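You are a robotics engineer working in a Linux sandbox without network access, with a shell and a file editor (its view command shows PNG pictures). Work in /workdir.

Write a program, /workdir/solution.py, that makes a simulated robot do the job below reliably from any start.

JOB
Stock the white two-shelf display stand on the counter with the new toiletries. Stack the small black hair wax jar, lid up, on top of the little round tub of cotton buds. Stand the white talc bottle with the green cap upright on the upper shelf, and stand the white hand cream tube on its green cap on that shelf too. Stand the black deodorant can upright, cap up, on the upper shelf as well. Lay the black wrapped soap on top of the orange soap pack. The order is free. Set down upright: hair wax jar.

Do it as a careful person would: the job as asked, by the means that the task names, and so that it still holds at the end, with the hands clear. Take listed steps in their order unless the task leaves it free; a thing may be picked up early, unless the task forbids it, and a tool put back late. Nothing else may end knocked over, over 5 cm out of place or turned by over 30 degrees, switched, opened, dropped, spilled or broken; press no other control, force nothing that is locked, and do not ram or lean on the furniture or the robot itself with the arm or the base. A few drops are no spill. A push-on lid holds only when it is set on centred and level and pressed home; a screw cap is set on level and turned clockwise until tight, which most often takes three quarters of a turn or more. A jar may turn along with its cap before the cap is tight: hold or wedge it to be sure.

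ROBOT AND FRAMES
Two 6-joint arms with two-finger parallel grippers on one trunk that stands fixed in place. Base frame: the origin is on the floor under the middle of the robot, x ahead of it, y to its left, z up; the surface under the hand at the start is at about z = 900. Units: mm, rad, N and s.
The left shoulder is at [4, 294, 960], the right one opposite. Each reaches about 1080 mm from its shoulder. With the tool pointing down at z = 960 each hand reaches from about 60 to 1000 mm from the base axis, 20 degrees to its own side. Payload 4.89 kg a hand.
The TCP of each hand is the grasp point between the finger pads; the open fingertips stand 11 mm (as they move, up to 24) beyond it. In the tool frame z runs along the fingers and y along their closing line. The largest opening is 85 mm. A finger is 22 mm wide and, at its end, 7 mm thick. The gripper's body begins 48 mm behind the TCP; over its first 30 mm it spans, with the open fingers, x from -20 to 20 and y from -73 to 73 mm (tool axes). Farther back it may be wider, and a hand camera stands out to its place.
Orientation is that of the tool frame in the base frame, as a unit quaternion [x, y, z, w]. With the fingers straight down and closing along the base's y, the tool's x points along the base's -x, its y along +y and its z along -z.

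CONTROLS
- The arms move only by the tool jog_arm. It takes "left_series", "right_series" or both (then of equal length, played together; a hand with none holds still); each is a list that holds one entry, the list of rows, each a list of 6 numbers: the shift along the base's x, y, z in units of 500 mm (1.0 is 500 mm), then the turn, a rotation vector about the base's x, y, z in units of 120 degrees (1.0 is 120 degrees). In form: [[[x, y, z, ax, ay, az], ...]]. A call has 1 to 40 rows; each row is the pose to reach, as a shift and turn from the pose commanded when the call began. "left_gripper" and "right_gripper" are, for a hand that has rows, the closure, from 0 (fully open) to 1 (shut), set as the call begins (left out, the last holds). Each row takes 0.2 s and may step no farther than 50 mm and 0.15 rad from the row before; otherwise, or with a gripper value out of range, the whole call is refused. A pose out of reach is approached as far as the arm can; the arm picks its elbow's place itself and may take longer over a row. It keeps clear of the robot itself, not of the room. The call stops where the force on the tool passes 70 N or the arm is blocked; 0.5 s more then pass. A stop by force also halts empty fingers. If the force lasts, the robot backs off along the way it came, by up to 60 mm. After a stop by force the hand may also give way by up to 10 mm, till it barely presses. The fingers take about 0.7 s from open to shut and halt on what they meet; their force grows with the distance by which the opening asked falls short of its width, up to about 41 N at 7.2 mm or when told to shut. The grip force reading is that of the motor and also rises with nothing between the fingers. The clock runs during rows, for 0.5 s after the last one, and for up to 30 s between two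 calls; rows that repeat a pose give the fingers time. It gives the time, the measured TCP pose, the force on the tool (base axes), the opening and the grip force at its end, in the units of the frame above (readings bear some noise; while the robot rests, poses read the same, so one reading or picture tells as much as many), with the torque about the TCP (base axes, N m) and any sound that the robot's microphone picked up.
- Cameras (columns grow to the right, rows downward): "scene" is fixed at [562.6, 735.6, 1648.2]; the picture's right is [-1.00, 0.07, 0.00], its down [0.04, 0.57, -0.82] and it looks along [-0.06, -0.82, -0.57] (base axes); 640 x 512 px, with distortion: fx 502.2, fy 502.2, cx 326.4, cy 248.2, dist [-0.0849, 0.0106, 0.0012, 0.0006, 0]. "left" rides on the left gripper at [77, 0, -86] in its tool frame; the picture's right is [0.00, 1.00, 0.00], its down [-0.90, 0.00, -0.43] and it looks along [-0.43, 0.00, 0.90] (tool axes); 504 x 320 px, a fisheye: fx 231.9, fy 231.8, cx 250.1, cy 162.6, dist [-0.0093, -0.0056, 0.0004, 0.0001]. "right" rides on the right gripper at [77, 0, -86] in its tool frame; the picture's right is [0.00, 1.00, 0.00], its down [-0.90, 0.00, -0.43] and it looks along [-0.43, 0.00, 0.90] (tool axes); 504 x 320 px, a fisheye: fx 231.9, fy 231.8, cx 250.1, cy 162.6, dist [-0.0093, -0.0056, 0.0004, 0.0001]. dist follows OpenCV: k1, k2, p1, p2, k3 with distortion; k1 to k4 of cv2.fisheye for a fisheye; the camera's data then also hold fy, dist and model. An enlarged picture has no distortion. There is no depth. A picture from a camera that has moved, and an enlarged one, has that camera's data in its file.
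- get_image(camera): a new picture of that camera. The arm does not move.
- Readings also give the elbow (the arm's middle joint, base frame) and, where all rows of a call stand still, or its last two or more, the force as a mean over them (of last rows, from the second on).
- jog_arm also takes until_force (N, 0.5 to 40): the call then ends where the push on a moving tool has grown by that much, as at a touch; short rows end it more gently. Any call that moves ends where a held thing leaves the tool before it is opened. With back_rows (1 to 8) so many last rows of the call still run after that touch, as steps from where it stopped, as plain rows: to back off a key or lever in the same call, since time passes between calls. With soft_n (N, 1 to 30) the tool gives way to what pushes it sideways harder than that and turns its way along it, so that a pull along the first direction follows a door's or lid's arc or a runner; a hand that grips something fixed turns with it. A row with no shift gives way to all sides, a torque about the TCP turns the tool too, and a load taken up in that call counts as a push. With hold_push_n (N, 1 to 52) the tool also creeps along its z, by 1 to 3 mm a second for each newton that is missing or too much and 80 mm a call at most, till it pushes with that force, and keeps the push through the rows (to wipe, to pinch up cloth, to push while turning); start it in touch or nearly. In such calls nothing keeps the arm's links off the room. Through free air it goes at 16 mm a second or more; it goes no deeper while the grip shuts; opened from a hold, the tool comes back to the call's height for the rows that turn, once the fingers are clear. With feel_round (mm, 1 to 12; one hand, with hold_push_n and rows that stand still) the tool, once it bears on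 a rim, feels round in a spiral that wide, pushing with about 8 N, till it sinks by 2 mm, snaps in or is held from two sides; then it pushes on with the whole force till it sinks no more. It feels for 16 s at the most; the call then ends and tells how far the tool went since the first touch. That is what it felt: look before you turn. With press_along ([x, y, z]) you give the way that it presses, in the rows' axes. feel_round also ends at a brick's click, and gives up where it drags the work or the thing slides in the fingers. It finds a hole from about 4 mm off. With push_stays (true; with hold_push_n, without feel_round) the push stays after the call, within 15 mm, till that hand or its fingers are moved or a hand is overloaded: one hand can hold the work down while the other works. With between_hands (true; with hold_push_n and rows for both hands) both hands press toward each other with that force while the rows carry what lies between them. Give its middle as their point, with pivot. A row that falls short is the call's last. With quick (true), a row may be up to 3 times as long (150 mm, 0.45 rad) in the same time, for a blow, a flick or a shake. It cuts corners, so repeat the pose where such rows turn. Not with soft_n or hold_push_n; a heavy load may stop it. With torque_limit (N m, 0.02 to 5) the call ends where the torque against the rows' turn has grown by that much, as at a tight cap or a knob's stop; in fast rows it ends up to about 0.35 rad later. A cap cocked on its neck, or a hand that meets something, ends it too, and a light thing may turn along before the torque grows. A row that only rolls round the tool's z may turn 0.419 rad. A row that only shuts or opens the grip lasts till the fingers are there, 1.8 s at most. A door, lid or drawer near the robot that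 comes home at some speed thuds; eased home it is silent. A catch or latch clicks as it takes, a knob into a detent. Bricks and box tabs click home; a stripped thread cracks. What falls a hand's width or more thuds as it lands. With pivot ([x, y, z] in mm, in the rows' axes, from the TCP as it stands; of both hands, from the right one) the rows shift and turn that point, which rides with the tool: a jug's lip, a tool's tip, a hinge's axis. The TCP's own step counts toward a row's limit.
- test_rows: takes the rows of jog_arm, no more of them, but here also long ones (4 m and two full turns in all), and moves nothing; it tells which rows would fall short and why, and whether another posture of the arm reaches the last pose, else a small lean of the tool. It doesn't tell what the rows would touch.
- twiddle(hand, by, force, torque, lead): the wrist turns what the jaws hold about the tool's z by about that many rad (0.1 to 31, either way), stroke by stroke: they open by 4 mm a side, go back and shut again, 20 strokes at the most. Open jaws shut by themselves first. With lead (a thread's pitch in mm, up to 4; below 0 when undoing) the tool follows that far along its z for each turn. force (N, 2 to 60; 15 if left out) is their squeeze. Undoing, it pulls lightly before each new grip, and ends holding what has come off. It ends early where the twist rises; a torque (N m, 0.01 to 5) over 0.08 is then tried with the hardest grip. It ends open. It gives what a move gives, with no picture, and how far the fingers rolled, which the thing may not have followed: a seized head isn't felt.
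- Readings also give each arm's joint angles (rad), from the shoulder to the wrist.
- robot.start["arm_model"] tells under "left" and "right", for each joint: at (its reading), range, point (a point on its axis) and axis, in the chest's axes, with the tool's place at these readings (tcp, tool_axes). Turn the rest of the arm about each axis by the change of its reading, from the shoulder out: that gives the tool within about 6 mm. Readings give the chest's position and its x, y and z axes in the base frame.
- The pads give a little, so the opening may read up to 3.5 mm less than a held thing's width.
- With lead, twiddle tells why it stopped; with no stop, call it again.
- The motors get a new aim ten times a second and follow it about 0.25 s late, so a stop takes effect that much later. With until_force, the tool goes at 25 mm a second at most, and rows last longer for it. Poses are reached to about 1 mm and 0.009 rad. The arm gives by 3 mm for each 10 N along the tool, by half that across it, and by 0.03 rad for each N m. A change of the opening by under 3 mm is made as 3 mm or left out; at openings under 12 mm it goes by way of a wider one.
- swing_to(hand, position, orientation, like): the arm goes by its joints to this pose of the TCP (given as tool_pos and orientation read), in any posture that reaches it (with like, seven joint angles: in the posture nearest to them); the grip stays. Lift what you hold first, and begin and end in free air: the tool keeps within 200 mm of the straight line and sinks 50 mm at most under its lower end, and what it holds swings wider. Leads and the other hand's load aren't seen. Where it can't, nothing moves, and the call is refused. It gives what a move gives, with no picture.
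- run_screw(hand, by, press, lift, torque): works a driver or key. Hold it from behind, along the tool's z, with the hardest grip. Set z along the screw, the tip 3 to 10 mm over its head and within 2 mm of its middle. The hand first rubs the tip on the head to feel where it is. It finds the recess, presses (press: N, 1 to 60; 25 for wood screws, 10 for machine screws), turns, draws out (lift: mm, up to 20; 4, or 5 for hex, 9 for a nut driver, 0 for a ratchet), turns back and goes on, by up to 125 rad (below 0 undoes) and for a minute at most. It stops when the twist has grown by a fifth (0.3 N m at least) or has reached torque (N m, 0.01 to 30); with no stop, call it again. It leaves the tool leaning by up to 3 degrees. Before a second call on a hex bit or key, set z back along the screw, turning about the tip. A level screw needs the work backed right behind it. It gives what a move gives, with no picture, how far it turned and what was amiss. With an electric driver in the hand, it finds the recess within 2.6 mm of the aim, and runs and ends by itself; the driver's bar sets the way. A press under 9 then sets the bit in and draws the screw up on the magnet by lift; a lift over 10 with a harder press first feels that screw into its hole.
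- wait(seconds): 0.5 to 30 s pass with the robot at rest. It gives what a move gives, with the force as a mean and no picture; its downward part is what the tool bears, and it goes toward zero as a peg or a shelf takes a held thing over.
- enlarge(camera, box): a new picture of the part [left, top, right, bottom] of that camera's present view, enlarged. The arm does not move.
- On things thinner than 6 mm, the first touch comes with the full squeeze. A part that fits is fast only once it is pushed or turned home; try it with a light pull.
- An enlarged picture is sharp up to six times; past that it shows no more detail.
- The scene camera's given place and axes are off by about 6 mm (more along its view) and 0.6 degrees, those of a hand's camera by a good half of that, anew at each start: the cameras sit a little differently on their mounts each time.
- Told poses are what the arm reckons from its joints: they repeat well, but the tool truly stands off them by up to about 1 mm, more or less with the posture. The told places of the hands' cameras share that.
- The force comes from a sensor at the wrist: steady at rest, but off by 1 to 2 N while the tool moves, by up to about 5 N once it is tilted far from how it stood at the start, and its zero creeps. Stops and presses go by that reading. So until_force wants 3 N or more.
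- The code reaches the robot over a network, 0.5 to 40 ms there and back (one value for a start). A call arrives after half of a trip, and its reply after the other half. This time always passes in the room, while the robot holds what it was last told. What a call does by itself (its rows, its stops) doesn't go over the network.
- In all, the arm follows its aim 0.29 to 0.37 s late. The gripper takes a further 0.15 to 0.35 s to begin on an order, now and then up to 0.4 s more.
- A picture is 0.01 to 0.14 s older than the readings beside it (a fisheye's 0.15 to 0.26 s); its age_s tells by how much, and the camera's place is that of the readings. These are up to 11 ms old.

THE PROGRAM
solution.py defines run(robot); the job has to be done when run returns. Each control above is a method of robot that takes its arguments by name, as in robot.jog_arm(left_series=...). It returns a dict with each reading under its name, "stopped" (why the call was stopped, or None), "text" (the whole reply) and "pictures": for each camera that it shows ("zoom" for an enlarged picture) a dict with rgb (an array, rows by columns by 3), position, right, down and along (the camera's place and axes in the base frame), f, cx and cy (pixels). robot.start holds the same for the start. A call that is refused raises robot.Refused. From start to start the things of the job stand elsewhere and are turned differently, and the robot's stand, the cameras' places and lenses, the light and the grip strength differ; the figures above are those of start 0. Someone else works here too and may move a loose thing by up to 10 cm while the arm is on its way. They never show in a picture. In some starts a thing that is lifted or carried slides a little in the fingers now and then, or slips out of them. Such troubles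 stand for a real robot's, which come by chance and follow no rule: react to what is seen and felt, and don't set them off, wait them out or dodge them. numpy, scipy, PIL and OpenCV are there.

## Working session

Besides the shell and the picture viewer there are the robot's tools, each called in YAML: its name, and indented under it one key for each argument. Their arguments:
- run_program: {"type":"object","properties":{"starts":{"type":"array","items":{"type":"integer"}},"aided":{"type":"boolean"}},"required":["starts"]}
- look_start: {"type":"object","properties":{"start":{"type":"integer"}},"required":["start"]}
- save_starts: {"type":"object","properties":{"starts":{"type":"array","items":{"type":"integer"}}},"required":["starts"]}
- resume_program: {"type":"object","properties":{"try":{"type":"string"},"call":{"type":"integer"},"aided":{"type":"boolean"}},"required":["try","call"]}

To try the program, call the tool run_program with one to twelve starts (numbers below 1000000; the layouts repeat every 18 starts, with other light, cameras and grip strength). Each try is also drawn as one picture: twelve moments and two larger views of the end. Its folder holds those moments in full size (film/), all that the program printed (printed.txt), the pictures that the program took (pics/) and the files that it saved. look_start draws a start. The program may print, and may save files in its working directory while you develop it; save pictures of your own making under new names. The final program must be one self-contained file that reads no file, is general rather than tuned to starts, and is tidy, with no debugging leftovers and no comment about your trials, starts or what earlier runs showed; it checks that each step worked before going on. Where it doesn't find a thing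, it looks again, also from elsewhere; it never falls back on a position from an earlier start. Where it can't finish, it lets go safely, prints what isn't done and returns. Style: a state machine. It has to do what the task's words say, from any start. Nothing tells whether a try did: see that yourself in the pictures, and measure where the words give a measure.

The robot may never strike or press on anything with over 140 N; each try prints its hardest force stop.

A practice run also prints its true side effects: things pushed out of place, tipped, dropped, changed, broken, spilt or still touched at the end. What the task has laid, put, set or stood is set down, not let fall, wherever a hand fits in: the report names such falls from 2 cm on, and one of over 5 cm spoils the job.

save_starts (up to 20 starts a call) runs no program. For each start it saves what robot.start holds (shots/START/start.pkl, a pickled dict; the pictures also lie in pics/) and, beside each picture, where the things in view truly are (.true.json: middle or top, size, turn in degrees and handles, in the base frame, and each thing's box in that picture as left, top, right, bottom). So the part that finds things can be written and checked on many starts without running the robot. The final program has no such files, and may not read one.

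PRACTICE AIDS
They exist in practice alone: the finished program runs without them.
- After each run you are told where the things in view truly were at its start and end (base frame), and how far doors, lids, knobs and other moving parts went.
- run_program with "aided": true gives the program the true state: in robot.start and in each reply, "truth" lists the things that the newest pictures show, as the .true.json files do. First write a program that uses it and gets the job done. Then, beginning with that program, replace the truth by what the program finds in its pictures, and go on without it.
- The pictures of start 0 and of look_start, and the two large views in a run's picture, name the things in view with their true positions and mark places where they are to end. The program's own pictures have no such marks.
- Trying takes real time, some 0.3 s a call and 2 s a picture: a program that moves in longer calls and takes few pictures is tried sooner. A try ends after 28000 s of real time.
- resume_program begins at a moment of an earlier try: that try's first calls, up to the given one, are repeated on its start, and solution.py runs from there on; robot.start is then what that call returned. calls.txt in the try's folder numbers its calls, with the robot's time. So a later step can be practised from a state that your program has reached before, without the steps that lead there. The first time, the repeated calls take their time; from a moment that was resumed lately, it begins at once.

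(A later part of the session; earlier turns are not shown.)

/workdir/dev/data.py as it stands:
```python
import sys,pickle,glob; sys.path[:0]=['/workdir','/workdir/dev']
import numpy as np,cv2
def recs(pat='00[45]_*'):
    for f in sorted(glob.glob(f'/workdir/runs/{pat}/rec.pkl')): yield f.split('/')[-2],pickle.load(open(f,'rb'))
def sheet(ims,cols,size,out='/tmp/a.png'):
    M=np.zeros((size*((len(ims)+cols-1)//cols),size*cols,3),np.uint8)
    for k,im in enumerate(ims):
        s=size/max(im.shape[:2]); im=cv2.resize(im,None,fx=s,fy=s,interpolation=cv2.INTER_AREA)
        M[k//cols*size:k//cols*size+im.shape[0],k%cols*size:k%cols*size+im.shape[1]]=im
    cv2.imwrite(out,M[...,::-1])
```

run_program:
  starts: [95,96,97,98,99,100,101,102,103,104,105,106]

```text
start 95: the program ran to its end; ended at 307 s after 164 calls; force stops 0; side effects: none; picture: runs/019_start95/film.png
truly, at the start (base frame, mm): hair wax jar middle [438.0, 130.0, 928.0], turned 90.0 degrees; cotton bud tub middle [786.0, 200.0, 1215.0], turned 90.0 degrees; talc bottle middle [471.0, -21.0, 981.0], turned 38.0 degrees; upper display shelf top [786.0, 0.0, 1174.0], turned 0.0 degrees; hand cream tube middle [538.0, 77.0, 970.0], turned 135.0 degrees; deodorant can middle [506.0, 240.0, 924.0], turned 90.0 degrees; wrapped soap middle [474.0, -208.0, 917.0], turned 177.0 degrees; laundry soap pack middle [736.0, -150.0, 929.0], turned 90.0 degrees; talc cap middle [471.0, -21.0, 1055.0], turned 38.0 degrees; lid middle [530.0, 360.0, 1129.0], turned -100.0 degrees
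truly, at the end (base frame, mm): hair wax jar middle [784.0, 200.0, 1287.0], turned 85.0 degrees; cotton bud tub middle [786.0, 200.0, 1215.0], turned 90.0 degrees; talc bottle middle [780.0, -183.0, 1255.0], turned 0.0 degrees; upper display shelf top [786.0, 0.0, 1174.0], turned 0.0 degrees; hand cream tube middle [784.0, -63.0, 1244.0], turned 89.0 degrees; deodorant can middle [784.0, 78.0, 1232.0], turned 79.0 degrees; wrapped soap middle [735.0, -151.0, 963.0], turned -90.0 degrees; laundry soap pack middle [736.0, -150.0, 929.0], turned 90.0 degrees; lid middle [530.0, 360.0, 1129.0], turned -100.0 degrees
truly, parts that move: top drawer unit drawer slides from 0 (shut) to 475 (open) mm: 0 at the start, 0 to 0 on the way, 0 at the end; light switch rocker turns from -7 (shut) to 7 (open) degrees: 7 at the start, 7 to 7 on the way, 7 at the end; second drawer unit drawer slides from 0 (shut) to 475 (open) mm: 0 at the start, 0 to 0 on the way, 0 at the end; right stock cupboard door turns from 0 (shut) to 108 (open) degrees: 0 at the start, 0 to 0 on the way, 0 at the end
Setback: stopped in row 14 (left hand): the held thing left the tool; the commanded pose is now the measured one
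Done: talc bottle upright on the upper shelf
Done: hand cream tube on its cap on the upper shelf
Done: deodorant can upright on the upper shelf
Done: hair wax jar on the cotton bud tub
Done: wrapped soap on the orange soap pack

start 96: the program ran to its end; ended at 231 s after 117 calls; force stops 0; side effects: none; picture: runs/019_start96/film.png
truly, at the start (base frame, mm): hair wax jar middle [488.0, 130.0, 928.0], turned 90.0 degrees; cotton bud tub middle [836.0, 200.0, 1215.0], turned 90.0 degrees; talc bottle middle [449.0, -5.0, 981.0], turned -82.0 degrees; upper display shelf top [836.0, 0.0, 1174.0], turned 0.0 degrees; hand cream tube middle [592.0, 137.0, 970.0], turned 130.0 degrees; deodorant can middle [556.0, 240.0, 924.0], turned 90.0 degrees; wrapped soap middle [594.0, -70.0, 917.0], turned -33.0 degrees; laundry soap pack middle [786.0, -150.0, 929.0], turned 90.0 degrees; talc cap middle [449.0, -5.0, 1055.0], turned -82.0 degrees; lid middle [580.0, 360.0, 1129.0], turned -100.0 degrees
truly, at the end (base frame, mm): hair wax jar middle [834.0, 200.0, 1287.0], turned 105.0 degrees; cotton bud tub middle [836.0, 200.0, 1215.0], turned 90.0 degrees; talc bottle middle [837.0, -182.0, 1255.0], turned -179.0 degrees; upper display shelf top [836.0, 0.0, 1174.0], turned 0.0 degrees; hand cream tube middle [835.0, -61.0, 1244.0], turned 86.0 degrees; deodorant can middle [838.0, 79.0, 1232.0], turned 93.0 degrees; wrapped soap middle [786.0, -150.0, 963.0], turned -90.0 degrees; laundry soap pack middle [786.0, -150.0, 929.0], turned 90.0 degrees
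truly, parts that move: top drawer unit drawer slides from 0 (shut) to 475 (open) mm: 0 at the start, 0 to 0 on the way, 0 at the end; light switch rocker turns from -7 (shut) to 7 (open) degrees: 7 at the start, 7 to 7 on the way, 7 at the end; second drawer unit drawer slides from 0 (shut) to 475 (open) mm: 0 at the start, 0 to 0 on the way, 0 at the end; left stock cupboard door turns from 0 (shut) to 108 (open) degrees: 0 at the start, 0 to 0 on the way, 0 at the end
Done: talc bottle upright on the upper shelf
Done: hand cream tube on its cap on the upper shelf
Done: deodorant can upright on the upper shelf
Done: hair wax jar on the cotton bud tub
Done: wrapped soap on the orange soap pack

start 97: the program ran to its end; ended at 286 s after 145 calls; force stops 0; side effects: none; picture: runs/019_start97/film.png
truly, at the start (base frame, mm): hair wax jar middle [438.0, 180.0, 928.0], turned 90.0 degrees; cotton bud tub middle [786.0, 250.0, 1215.0], turned 90.0 degrees; talc bottle middle [541.0, -330.0, 981.0], turned -88.0 degrees; upper display shelf top [786.0, 50.0, 1174.0], turned 0.0 degrees; hand cream tube middle [382.0, 64.0, 970.0], turned 133.0 degrees; deodorant can middle [506.0, 290.0, 924.0], turned 90.0 degrees; wrapped soap middle [426.0, -87.0, 917.0], turned -78.0 degrees; laundry soap pack middle [736.0, -100.0, 929.0], turned 90.0 degrees; lid middle [530.0, 410.0, 1129.0], turned -100.0 degrees; talc cap middle [541.0, -330.0, 1055.0], turned -88.0 degrees
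truly, at the end (base frame, mm): hair wax jar middle [785.0, 251.0, 1287.0], turned 75.0 degrees; talc bottle middle [781.0, -130.0, 1255.0], turned 1.0 degrees; upper display shelf top [786.0, 50.0, 1174.0], turned 0.0 degrees; hand cream tube middle [784.0, -10.0, 1244.0], turned 90.0 degrees; deodorant can middle [785.0, 131.0, 1232.0], turned 97.0 degrees; wrapped soap middle [738.0, -100.0, 963.0], turned -89.0 degrees; laundry soap pack middle [736.0, -100.0, 929.0], turned 90.0 degrees; lid middle [530.0, 410.0, 1129.0], turned -100.0 degrees
truly, parts that move: light switch rocker turns from -7 (shut) to 7 (open) degrees: 7 at the start, 7 to 7 on the way, 7 at the end; top drawer unit drawer slides from 0 (shut) to 475 (open) mm: 0 at the start, 0 to 0 on the way, 0 at the end; left stock cupboard door turns from 0 (shut) to 108 (open) degrees: 0 at the start, 0 to 0 on the way, 0 at the end; second drawer unit drawer slides from 0 (shut) to 475 (open) mm: 0 at the start, 0 to 0 on the way, 0 at the end
Setback: stopped in row 8 (right hand): the held thing left the tool; the commanded pose is now the measured one
Done: talc bottle upright on the upper shelf
Done: hand cream tube on its cap on the upper shelf
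Done: deodorant can upright on the upper shelf
Done: hair wax jar on the cotton bud tub
Done: wrapped soap on the orange soap pack

start 98: the program ran to its end; ended at 236 s after 118 calls; force stops 0; side effects: none; picture: runs/019_start98/film.png
truly, at the start (base frame, mm): hair wax jar middle [488.0, 130.0, 928.0], turned 90.0 degrees; cotton bud tub middle [836.0, 200.0, 1215.0], turned 90.0 degrees; talc bottle middle [653.0, -97.0, 981.0], turned -50.0 degrees; upper display shelf top [836.0, 0.0, 1174.0], turned 0.0 degrees; hand cream tube middle [414.0, 52.0, 970.0], turned -128.0 degrees; deodorant can middle [556.0, 240.0, 924.0], turned 90.0 degrees; wrapped soap middle [433.0, -231.0, 917.0], turned 15.0 degrees; laundry soap pack middle [786.0, -150.0, 929.0], turned 90.0 degrees; lid middle [580.0, 360.0, 1129.0], turned -100.0 degrees; talc cap middle [653.0, -97.0, 1055.0], turned -50.0 degrees
truly, at the end (base frame, mm): hair wax jar middle [836.0, 200.0, 1287.0], turned 105.0 degrees; cotton bud tub middle [835.0, 200.0, 1215.0], turned 90.0 degrees; talc bottle middle [830.0, -179.0, 1255.0], turned -83.0 degrees; upper display shelf top [836.0, 0.0, 1174.0], turned 0.0 degrees; hand cream tube middle [832.0, -58.0, 1244.0], turned 87.0 degrees; deodorant can middle [831.0, 82.0, 1232.0], turned 93.0 degrees; wrapped soap middle [787.0, -150.0, 963.0], turned 89.0 degrees; laundry soap pack middle [786.0, -150.0, 929.0], turned 90.0 degrees
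truly, parts that move: light switch rocker turns from -7 (shut) to 7 (open) degrees: 7 at the start, 7 to 7 on the way, 7 at the end; top drawer unit drawer slides from 0 (shut) to 475 (open) mm: 0 at the start, 0 to 0 on the way, 0 at the end; left stock cupboard door turns from 0 (shut) to 108 (open) degrees: 0 at the start, 0 to 0 on the way, 0 at the end; second drawer unit drawer slides from 0 (shut) to 475 (open) mm: 0 at the start, 0 to 0 on the way, 0 at the end; right stock cupboard door turns from 0 (shut) to 108 (open) degrees: 0 at the start, 0 to 0 on the way, 0 at the end
Done: talc bottle upright on the upper shelf
Done: hand cream tube on its cap on the upper shelf
Done: deodorant can upright on the upper shelf
Done: hair wax jar on the cotton bud tub
Done: wrapped soap on the orange soap pack

start 99: the program ran to its end; ended at 235 s after 121 calls; force stops 0; side effects: none; picture: runs/019_start99/film.png
truly, at the start (base frame, mm): hair wax jar middle [488.0, 230.0, 928.0], turned 90.0 degrees; cotton bud tub middle [836.0, 300.0, 1215.0], turned 90.0 degrees; talc bottle middle [557.0, -329.0, 981.0], turned -2.0 degrees; upper display shelf top [836.0, 100.0, 1174.0], turned 0.0 degrees; hand cream tube middle [547.0, 216.0, 970.0], turned -94.0 degrees; deodorant can middle [556.0, 340.0, 924.0], turned 90.0 degrees; wrapped soap middle [470.0, -90.0, 917.0], turned -169.0 degrees; laundry soap pack middle [786.0, -50.0, 929.0], turned 90.0 degrees
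truly, at the end (base frame, mm): hair wax jar middle [835.0, 300.0, 1287.0], turned 75.0 degrees; cotton bud tub middle [836.0, 300.0, 1215.0], turned 90.0 degrees; talc bottle middle [835.0, -81.0, 1255.0], turned 4.0 degrees; upper display shelf top [836.0, 100.0, 1174.0], turned 0.0 degrees; hand cream tube middle [835.0, 39.0, 1244.0], turned -92.0 degrees; deodorant can middle [835.0, 180.0, 1232.0], turned 93.0 degrees; wrapped soap middle [786.0, -51.0, 963.0], turned -90.0 degrees; laundry soap pack middle [786.0, -50.0, 929.0], turned 90.0 degrees; lid middle [580.0, 460.0, 1129.0], turned -100.0 degrees
truly, parts that move: light switch rocker turns from -7 (shut) to 7 (open) degrees: 7 at the start, 7 to 7 on the way, 7 at the end; top drawer unit drawer slides from 0 (shut) to 475 (open) mm: 0 at the start, 0 to 0 on the way, 0 at the end; second drawer unit drawer slides from 0 (shut) to 475 (open) mm: 0 at the start, 0 to 0 on the way, 0 at the end; right stock cupboard door turns from 0 (shut) to 108 (open) degrees: 0 at the start, 0 to 0 on the way, 0 at the end; left stock cupboard door turns from 0 (shut) to 108 (open) degrees: 0 at the start, 0 to 0 on the way, 0 at the end
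Done: talc bottle upright on the upper shelf
Done: hand cream tube on its cap on the upper shelf
Done: deodorant can upright on the upper shelf
Done: hair wax jar on the cotton bud tub
Done: wrapped soap on the orange soap pack

start 100: the program ran to its end; ended at 256 s after 130 calls; force stops 0; side effects: none; picture: runs/019_start100/film.png
truly, at the start (base frame, mm): hair wax jar middle [538.0, 180.0, 928.0], turned 90.0 degrees; cotton bud tub middle [886.0, 250.0, 1215.0], turned 90.0 degrees; talc bottle middle [466.0, -190.0, 981.0], turned -3.0 degrees; upper display shelf top [886.0, 50.0, 1174.0], turned 0.0 degrees; hand cream tube middle [610.0, 89.0, 970.0], turned 90.0 degrees; deodorant can middle [606.0, 290.0, 924.0], turned 90.0 degrees; wrapped soap middle [596.0, -221.0, 917.0], turned 9.0 degrees; laundry soap pack middle [836.0, -100.0, 929.0], turned 90.0 degrees; talc cap middle [466.0, -190.0, 1055.0], turned -3.0 degrees
truly, at the end (base frame, mm): hair wax jar middle [883.0, 251.0, 1287.0], turned 106.0 degrees; cotton bud tub middle [886.0, 250.0, 1215.0], turned 90.0 degrees; talc bottle middle [883.0, -129.0, 1255.0], turned 3.0 degrees; upper display shelf top [886.0, 50.0, 1174.0], turned 0.0 degrees; hand cream tube middle [884.0, -9.0, 1244.0], turned 77.0 degrees; deodorant can middle [886.0, 130.0, 1232.0], turned 93.0 degrees; wrapped soap middle [836.0, -100.0, 963.0], turned 90.0 degrees; laundry soap pack middle [836.0, -100.0, 929.0], turned 90.0 degrees
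truly, parts that move: light switch rocker turns from -7 (shut) to 7 (open) degrees: 7 at the start, 7 to 7 on the way, 7 at the end; top drawer unit drawer slides from 0 (shut) to 475 (open) mm: 0 at the start, 0 to 0 on the way, 0 at the end; second drawer unit drawer slides from 0 (shut) to 475 (open) mm: 0 at the start, 0 to 0 on the way, 0 at the end; right stock cupboard door turns from 0 (shut) to 108 (open) degrees: 0 at the start, 0 to 0 on the way, 0 at the end
Done: talc bottle upright on the upper shelf
Done: hand cream tube on its cap on the upper shelf
Done: deodorant can upright on the upper shelf
Done: hair wax jar on the cotton bud tub
Done: wrapped soap on the orange soap pack

start 101: the program ran to its end; ended at 280 s after 137 calls; force stops 0; side effects: none; picture: runs/019_start101/film.png
truly, at the start (base frame, mm): hair wax jar middle [538.0, 180.0, 928.0], turned 90.0 degrees; cotton bud tub middle [886.0, 250.0, 1215.0], turned 90.0 degrees; talc bottle middle [675.0, -304.0, 981.0], turned -51.0 degrees; upper display shelf top [886.0, 50.0, 1174.0], turned 0.0 degrees; hand cream tube middle [507.0, 27.0, 970.0], turned -6.0 degrees; deodorant can middle [606.0, 290.0, 924.0], turned 90.0 degrees; wrapped soap middle [653.0, 128.0, 917.0], turned 13.0 degrees; laundry soap pack middle [836.0, -100.0, 929.0], turned 90.0 degrees
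truly, at the end (base frame, mm): hair wax jar middle [885.0, 251.0, 1287.0], turned 105.0 degrees; cotton bud tub middle [886.0, 250.0, 1215.0], turned 90.0 degrees; talc bottle middle [875.0, -129.0, 1255.0], turned -178.0 degrees; upper display shelf top [886.0, 50.0, 1174.0], turned 0.0 degrees; hand cream tube middle [881.0, -10.0, 1244.0], turned -83.0 degrees; deodorant can middle [881.0, 131.0, 1232.0], turned 94.0 degrees; wrapped soap middle [837.0, -99.0, 963.0], turned -90.0 degrees; laundry soap pack middle [836.0, -100.0, 929.0], turned 90.0 degrees
truly, parts that move: light switch rocker turns from -7 (shut) to 7 (open) degrees: 7 at the start, 7 to 7 on the way, 7 at the end; top drawer unit drawer slides from 0 (shut) to 475 (open) mm: 0 at the start, 0 to 0 on the way, 0 at the end; left stock cupboard door turns from 0 (shut) to 108 (open) degrees: 0 at the start, 0 to 0 on the way, 0 at the end; second drawer unit drawer slides from 0 (shut) to 475 (open) mm: 0 at the start, 0 to 0 on the way, 0 at the end
Done: talc bottle upright on the upper shelf
Done: hand cream tube on its cap on the upper shelf
Done: deodorant can upright on the upper shelf
Done: hair wax jar on the cotton bud tub
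Done: wrapped soap on the orange soap pack

start 102: the program ran to its end; ended at 249 s after 117 calls; force stops 0; side effects: none; picture: runs/019_start102/film.png
truly, at the start (base frame, mm): hair wax jar middle [438.0, 130.0, 928.0], turned 90.0 degrees; cotton bud tub middle [786.0, 200.0, 1215.0], turned 90.0 degrees; talc bottle middle [496.0, -299.0, 981.0], turned 57.0 degrees; upper display shelf top [786.0, 0.0, 1174.0], turned 0.0 degrees; hand cream tube middle [361.0, 184.0, 970.0], turned 0.0 degrees; deodorant can middle [506.0, 240.0, 924.0], turned 90.0 degrees; wrapped soap middle [548.0, -45.0, 917.0], turned -24.0 degrees; laundry soap pack middle [736.0, -150.0, 929.0], turned 90.0 degrees; lid middle [530.0, 360.0, 1129.0], turned -100.0 degrees; talc cap middle [496.0, -299.0, 1055.0], turned 57.0 degrees
truly, at the end (base frame, mm): hair wax jar middle [784.0, 200.0, 1287.0], turned 89.0 degrees; cotton bud tub middle [786.0, 200.0, 1215.0], turned 90.0 degrees; talc bottle middle [780.0, -139.0, 1255.0], turned 152.0 degrees; upper display shelf top [786.0, 0.0, 1174.0], turned 0.0 degrees; hand cream tube middle [782.0, -40.0, 1244.0], turned -101.0 degrees; deodorant can middle [782.0, 79.0, 1232.0], turned 79.0 degrees; wrapped soap middle [737.0, -150.0, 963.0], turned -90.0 degrees; laundry soap pack middle [736.0, -150.0, 929.0], turned 90.0 degrees; lid middle [530.0, 360.0, 1129.0], turned -100.0 degrees
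truly, parts that move: light switch rocker turns from -7 (shut) to 7 (open) degrees: 7 at the start, 7 to 7 on the way, 7 at the end; top drawer unit drawer slides from 0 (shut) to 475 (open) mm: 0 at the start, 0 to 0 on the way, 0 at the end; second drawer unit drawer slides from 0 (shut) to 475 (open) mm: 0 at the start, 0 to 0 on the way, 0 at the end; left stock cupboard door turns from 0 (shut) to 108 (open) degrees: 0 at the start, 0 to 0 on the way, 0 at the end
Done: talc bottle upright on the upper shelf
Done: hand cream tube on its cap on the upper shelf
Done: deodorant can upright on the upper shelf
Done: hair wax jar on the cotton bud tub
Done: wrapped soap on the orange soap pack

start 103: the program ran to its end; ended at 229 s after 117 calls; force stops 0; side effects: none; picture: runs/019_start103/film.png
truly, at the start (base frame, mm): hair wax jar middle [488.0, 130.0, 928.0], turned 90.0 degrees; cotton bud tub middle [836.0, 200.0, 1215.0], turned 90.0 degrees; talc bottle middle [482.0, -60.0, 981.0], turned 8.0 degrees; upper display shelf top [836.0, 0.0, 1174.0], turned 0.0 degrees; hand cream tube middle [662.0, 128.0, 970.0], turned -36.0 degrees; deodorant can middle [556.0, 240.0, 924.0], turned 90.0 degrees; wrapped soap middle [505.0, 20.0, 917.0], turned -90.0 degrees; laundry soap pack middle [786.0, -150.0, 929.0], turned 90.0 degrees; talc cap middle [482.0, -60.0, 1055.0], turned 8.0 degrees; lid middle [580.0, 360.0, 1129.0], turned -100.0 degrees
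truly, at the end (base frame, mm): hair wax jar middle [834.0, 200.0, 1287.0], turned 105.0 degrees; cotton bud tub middle [836.0, 200.0, 1215.0], turned 90.0 degrees; talc bottle middle [830.0, -178.0, 1255.0], turned 3.0 degrees; upper display shelf top [836.0, 0.0, 1174.0], turned 0.0 degrees; hand cream tube middle [836.0, -57.0, 1244.0], turned -96.0 degrees; deodorant can middle [835.0, 81.0, 1232.0], turned 97.0 degrees; wrapped soap middle [786.0, -149.0, 963.0], turned -89.0 degrees; laundry soap pack middle [786.0, -150.0, 929.0], turned 90.0 degrees
truly, parts that move: light switch rocker turns from -7 (shut) to 7 (open) degrees: 7 at the start, 7 to 7 on the way, 7 at the end; top drawer unit drawer slides from 0 (shut) to 475 (open) mm: 0 at the start, 0 to 0 on the way, 0 at the end; second drawer unit drawer slides from 0 (shut) to 475 (open) mm: 0 at the start, 0 to 0 on the way, 0 at the end; left stock cupboard door turns from 0 (shut) to 108 (open) degrees: 0 at the start, 0 to 0 on the way, 0 at the end
Done: talc bottle upright on the upper shelf
Done: hand cream tube on its cap on the upper shelf
Done: deodorant can upright on the upper shelf
Done: hair wax jar on the cotton bud tub
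Done: wrapped soap on the orange soap pack

start 104: the program ran to its end; ended at 242 s after 117 calls; force stops 0; side effects: none; picture: runs/019_start104/film.png
truly, at the start (base frame, mm): hair wax jar middle [538.0, 130.0, 928.0], turned 90.0 degrees; cotton bud tub middle [886.0, 200.0, 1215.0], turned 90.0 degrees; talc bottle middle [611.0, -297.0, 981.0], turned 130.0 degrees; upper display shelf top [886.0, 0.0, 1174.0], turned 0.0 degrees; hand cream tube middle [718.0, 49.0, 970.0], turned 90.0 degrees; deodorant can middle [606.0, 240.0, 924.0], turned 90.0 degrees; wrapped soap middle [692.0, -156.0, 917.0], turned 69.0 degrees; laundry soap pack middle [836.0, -150.0, 929.0], turned 90.0 degrees; lid middle [630.0, 360.0, 1129.0], turned -100.0 degrees
truly, at the end (base frame, mm): hair wax jar middle [886.0, 202.0, 1287.0], turned 95.0 degrees; cotton bud tub middle [886.0, 200.0, 1215.0], turned 90.0 degrees; talc bottle middle [884.0, -179.0, 1255.0], turned 0.0 degrees; upper display shelf top [886.0, 0.0, 1174.0], turned 0.0 degrees; hand cream tube middle [884.0, -59.0, 1244.0], turned 90.0 degrees; deodorant can middle [884.0, 81.0, 1232.0], turned 95.0 degrees; wrapped soap middle [838.0, -150.0, 963.0], turned 90.0 degrees; laundry soap pack middle [836.0, -150.0, 929.0], turned 90.0 degrees
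truly, parts that move: light switch rocker turns from -7 (shut) to 7 (open) degrees: 7 at the start, 7 to 7 on the way, 7 at the end; top drawer unit drawer slides from 0 (shut) to 475 (open) mm: 0 at the start, 0 to 0 on the way, 0 at the end; second drawer unit drawer slides from 0 (shut) to 475 (open) mm: 0 at the start, 0 to 0 on the way, 0 at the end
Done: talc bottle upright on the upper shelf
Done: hand cream tube on its cap on the upper shelf
Done: deodorant can upright on the upper shelf
Done: hair wax jar on the cotton bud tub
Done: wrapped soap on the orange soap pack

start 105: the program ran to its end; ended at 269 s after 140 calls; force stops 0; side effects: none; picture: runs/019_start105/film.png
truly, at the start (base frame, mm): hair wax jar middle [488.0, 180.0, 928.0], turned 90.0 degrees; cotton bud tub middle [836.0, 250.0, 1215.0], turned 90.0 degrees; talc bottle middle [536.0, -360.0, 981.0], turned 84.0 degrees; upper display shelf top [836.0, 50.0, 1174.0], turned 0.0 degrees; hand cream tube middle [492.0, 116.0, 970.0], turned 172.0 degrees; deodorant can middle [556.0, 290.0, 924.0], turned 90.0 degrees; wrapped soap middle [478.0, -37.0, 917.0], turned 86.0 degrees; laundry soap pack middle [786.0, -100.0, 929.0], turned 90.0 degrees; lid middle [580.0, 410.0, 1129.0], turned -100.0 degrees
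truly, at the end (base frame, mm): hair wax jar middle [835.0, 250.0, 1287.0], turned 90.0 degrees; cotton bud tub middle [836.0, 250.0, 1215.0], turned 90.0 degrees; talc bottle middle [834.0, -130.0, 1255.0], turned 147.0 degrees; upper display shelf top [836.0, 50.0, 1174.0], turned 0.0 degrees; hand cream tube middle [837.0, -10.0, 1244.0], turned -98.0 degrees; deodorant can middle [837.0, 130.0, 1232.0], turned 79.0 degrees; wrapped soap middle [786.0, -100.0, 963.0], turned 90.0 degrees; laundry soap pack middle [786.0, -100.0, 929.0], turned 90.0 degrees; lid middle [580.0, 410.0, 1129.0], turned -100.0 degrees
truly, parts that move: light switch rocker turns from -7 (shut) to 7 (open) degrees: 7 at the start, 7 to 7 on the way, 7 at the end; top drawer unit drawer slides from 0 (shut) to 475 (open) mm: 0 at the start, 0 to 0 on the way, 0 at the end; second drawer unit drawer slides from 0 (shut) to 475 (open) mm: 0 at the start, 0 to 0 on the way, 0 at the end; left stock cupboard door turns from 0 (shut) to 108 (open) degrees: 0 at the start, 0 to 0 on the way, 0 at the end
Setback: stopped in row 10 (left hand): the held thing left the tool; the commanded pose is now the measured one
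Done: talc bottle upright on the upper shelf
Done: hand cream tube on its cap on the upper shelf
Done: deodorant can upright on the upper shelf
Done: hair wax jar on the cotton bud tub
Done: wrapped soap on the orange soap pack

start 106: the program ran to its end; ended at 234 s after 117 calls; force stops 0; side effects: none; picture: runs/019_start106/film.png
truly, at the start (base frame, mm): hair wax jar middle [488.0, 130.0, 928.0], turned 90.0 degrees; cotton bud tub middle [836.0, 200.0, 1215.0], turned 90.0 degrees; talc bottle middle [561.0, -208.0, 981.0], turned -144.0 degrees; upper display shelf top [836.0, 0.0, 1174.0], turned 0.0 degrees; hand cream tube middle [440.0, -29.0, 970.0], turned 76.0 degrees; deodorant can middle [556.0, 240.0, 924.0], turned 90.0 degrees; wrapped soap middle [601.0, 3.0, 917.0], turned 134.0 degrees; laundry soap pack middle [786.0, -150.0, 929.0], turned 90.0 degrees; talc cap middle [561.0, -208.0, 1055.0], turned -144.0 degrees; lid middle [580.0, 360.0, 1129.0], turned -100.0 degrees
truly, at the end (base frame, mm): hair wax jar middle [832.0, 200.0, 1287.0], turned 105.0 degrees; cotton bud tub middle [836.0, 200.0, 1215.0], turned 90.0 degrees; talc bottle middle [832.0, -180.0, 1255.0], turned -178.0 degrees; upper display shelf top [836.0, 0.0, 1174.0], turned 0.0 degrees; hand cream tube middle [834.0, -61.0, 1244.0], turned 83.0 degrees; deodorant can middle [834.0, 80.0, 1232.0], turned 94.0 degrees; wrapped soap middle [788.0, -151.0, 963.0], turned 90.0 degrees; laundry soap pack middle [786.0, -150.0, 929.0], turned 90.0 degrees
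truly, parts that move: top drawer unit drawer slides from 0 (shut) to 475 (open) mm: 0 at the start, 0 to 0 on the way, 0 at the end; left stock cupboard door turns from 0 (shut) to 108 (open) degrees: 0 at the start, 0 to 0 on the way, 0 at the end; second drawer unit drawer slides from 0 (shut) to 475 (open) mm: 0 at the start, 0 to 0 on the way, 0 at the end
Done: talc bottle upright on the upper shelf
Done: hand cream tube on its cap on the upper shelf
Done: deodorant can upright on the upper shelf
Done: hair wax jar on the cotton bud tub
Done: wrapped soap on the orange soap pack
```

```bash
cd /workdir; python3 - <<'EOF'
import cv2
im=cv2.imread('runs/019_start97/film.png'); cv2.imwrite('/tmp/a.png',im[400:,:])
EOF
```

```text
(no output)
```

View /tmp/a.png

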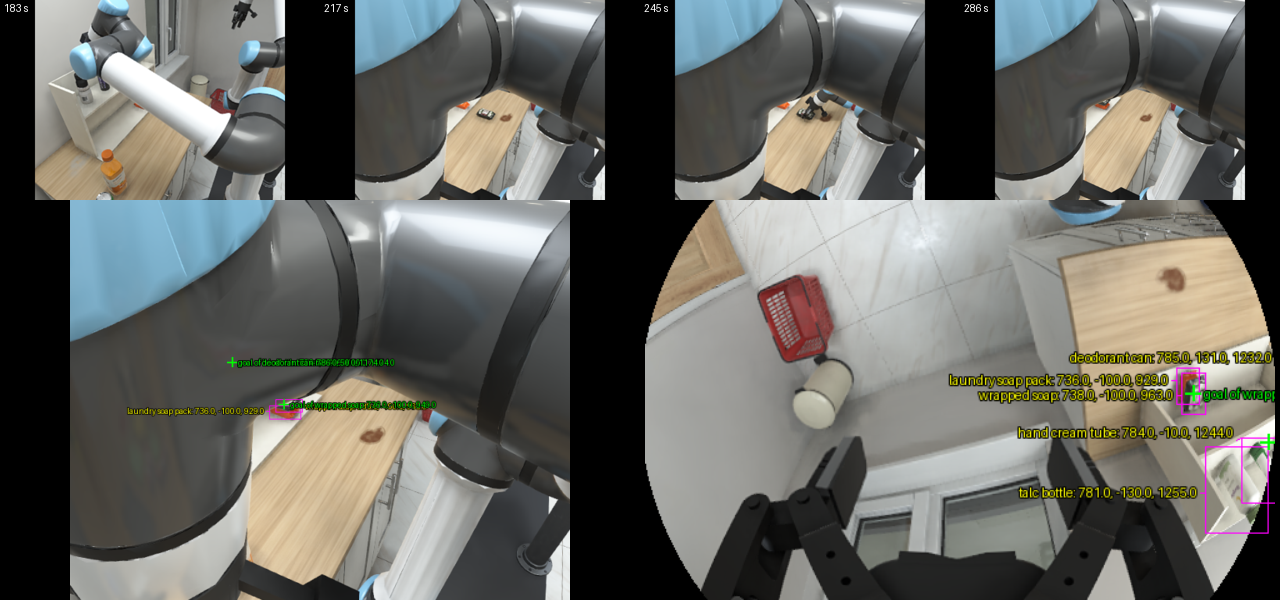

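```bash
cd /workdir && python3 - <<'EOF'
import sys,glob; sys.path.insert(0,'dev')
from data import *
fs=sorted(glob.glob('runs/019_start97/pics/*_zoom.png'))[-8:]
sheet([cv2.imread(f)[::-1,::-1,::-1].copy() for f in (fs[1],fs[5])],2,420)
EOF
```

```text
(no output)
```

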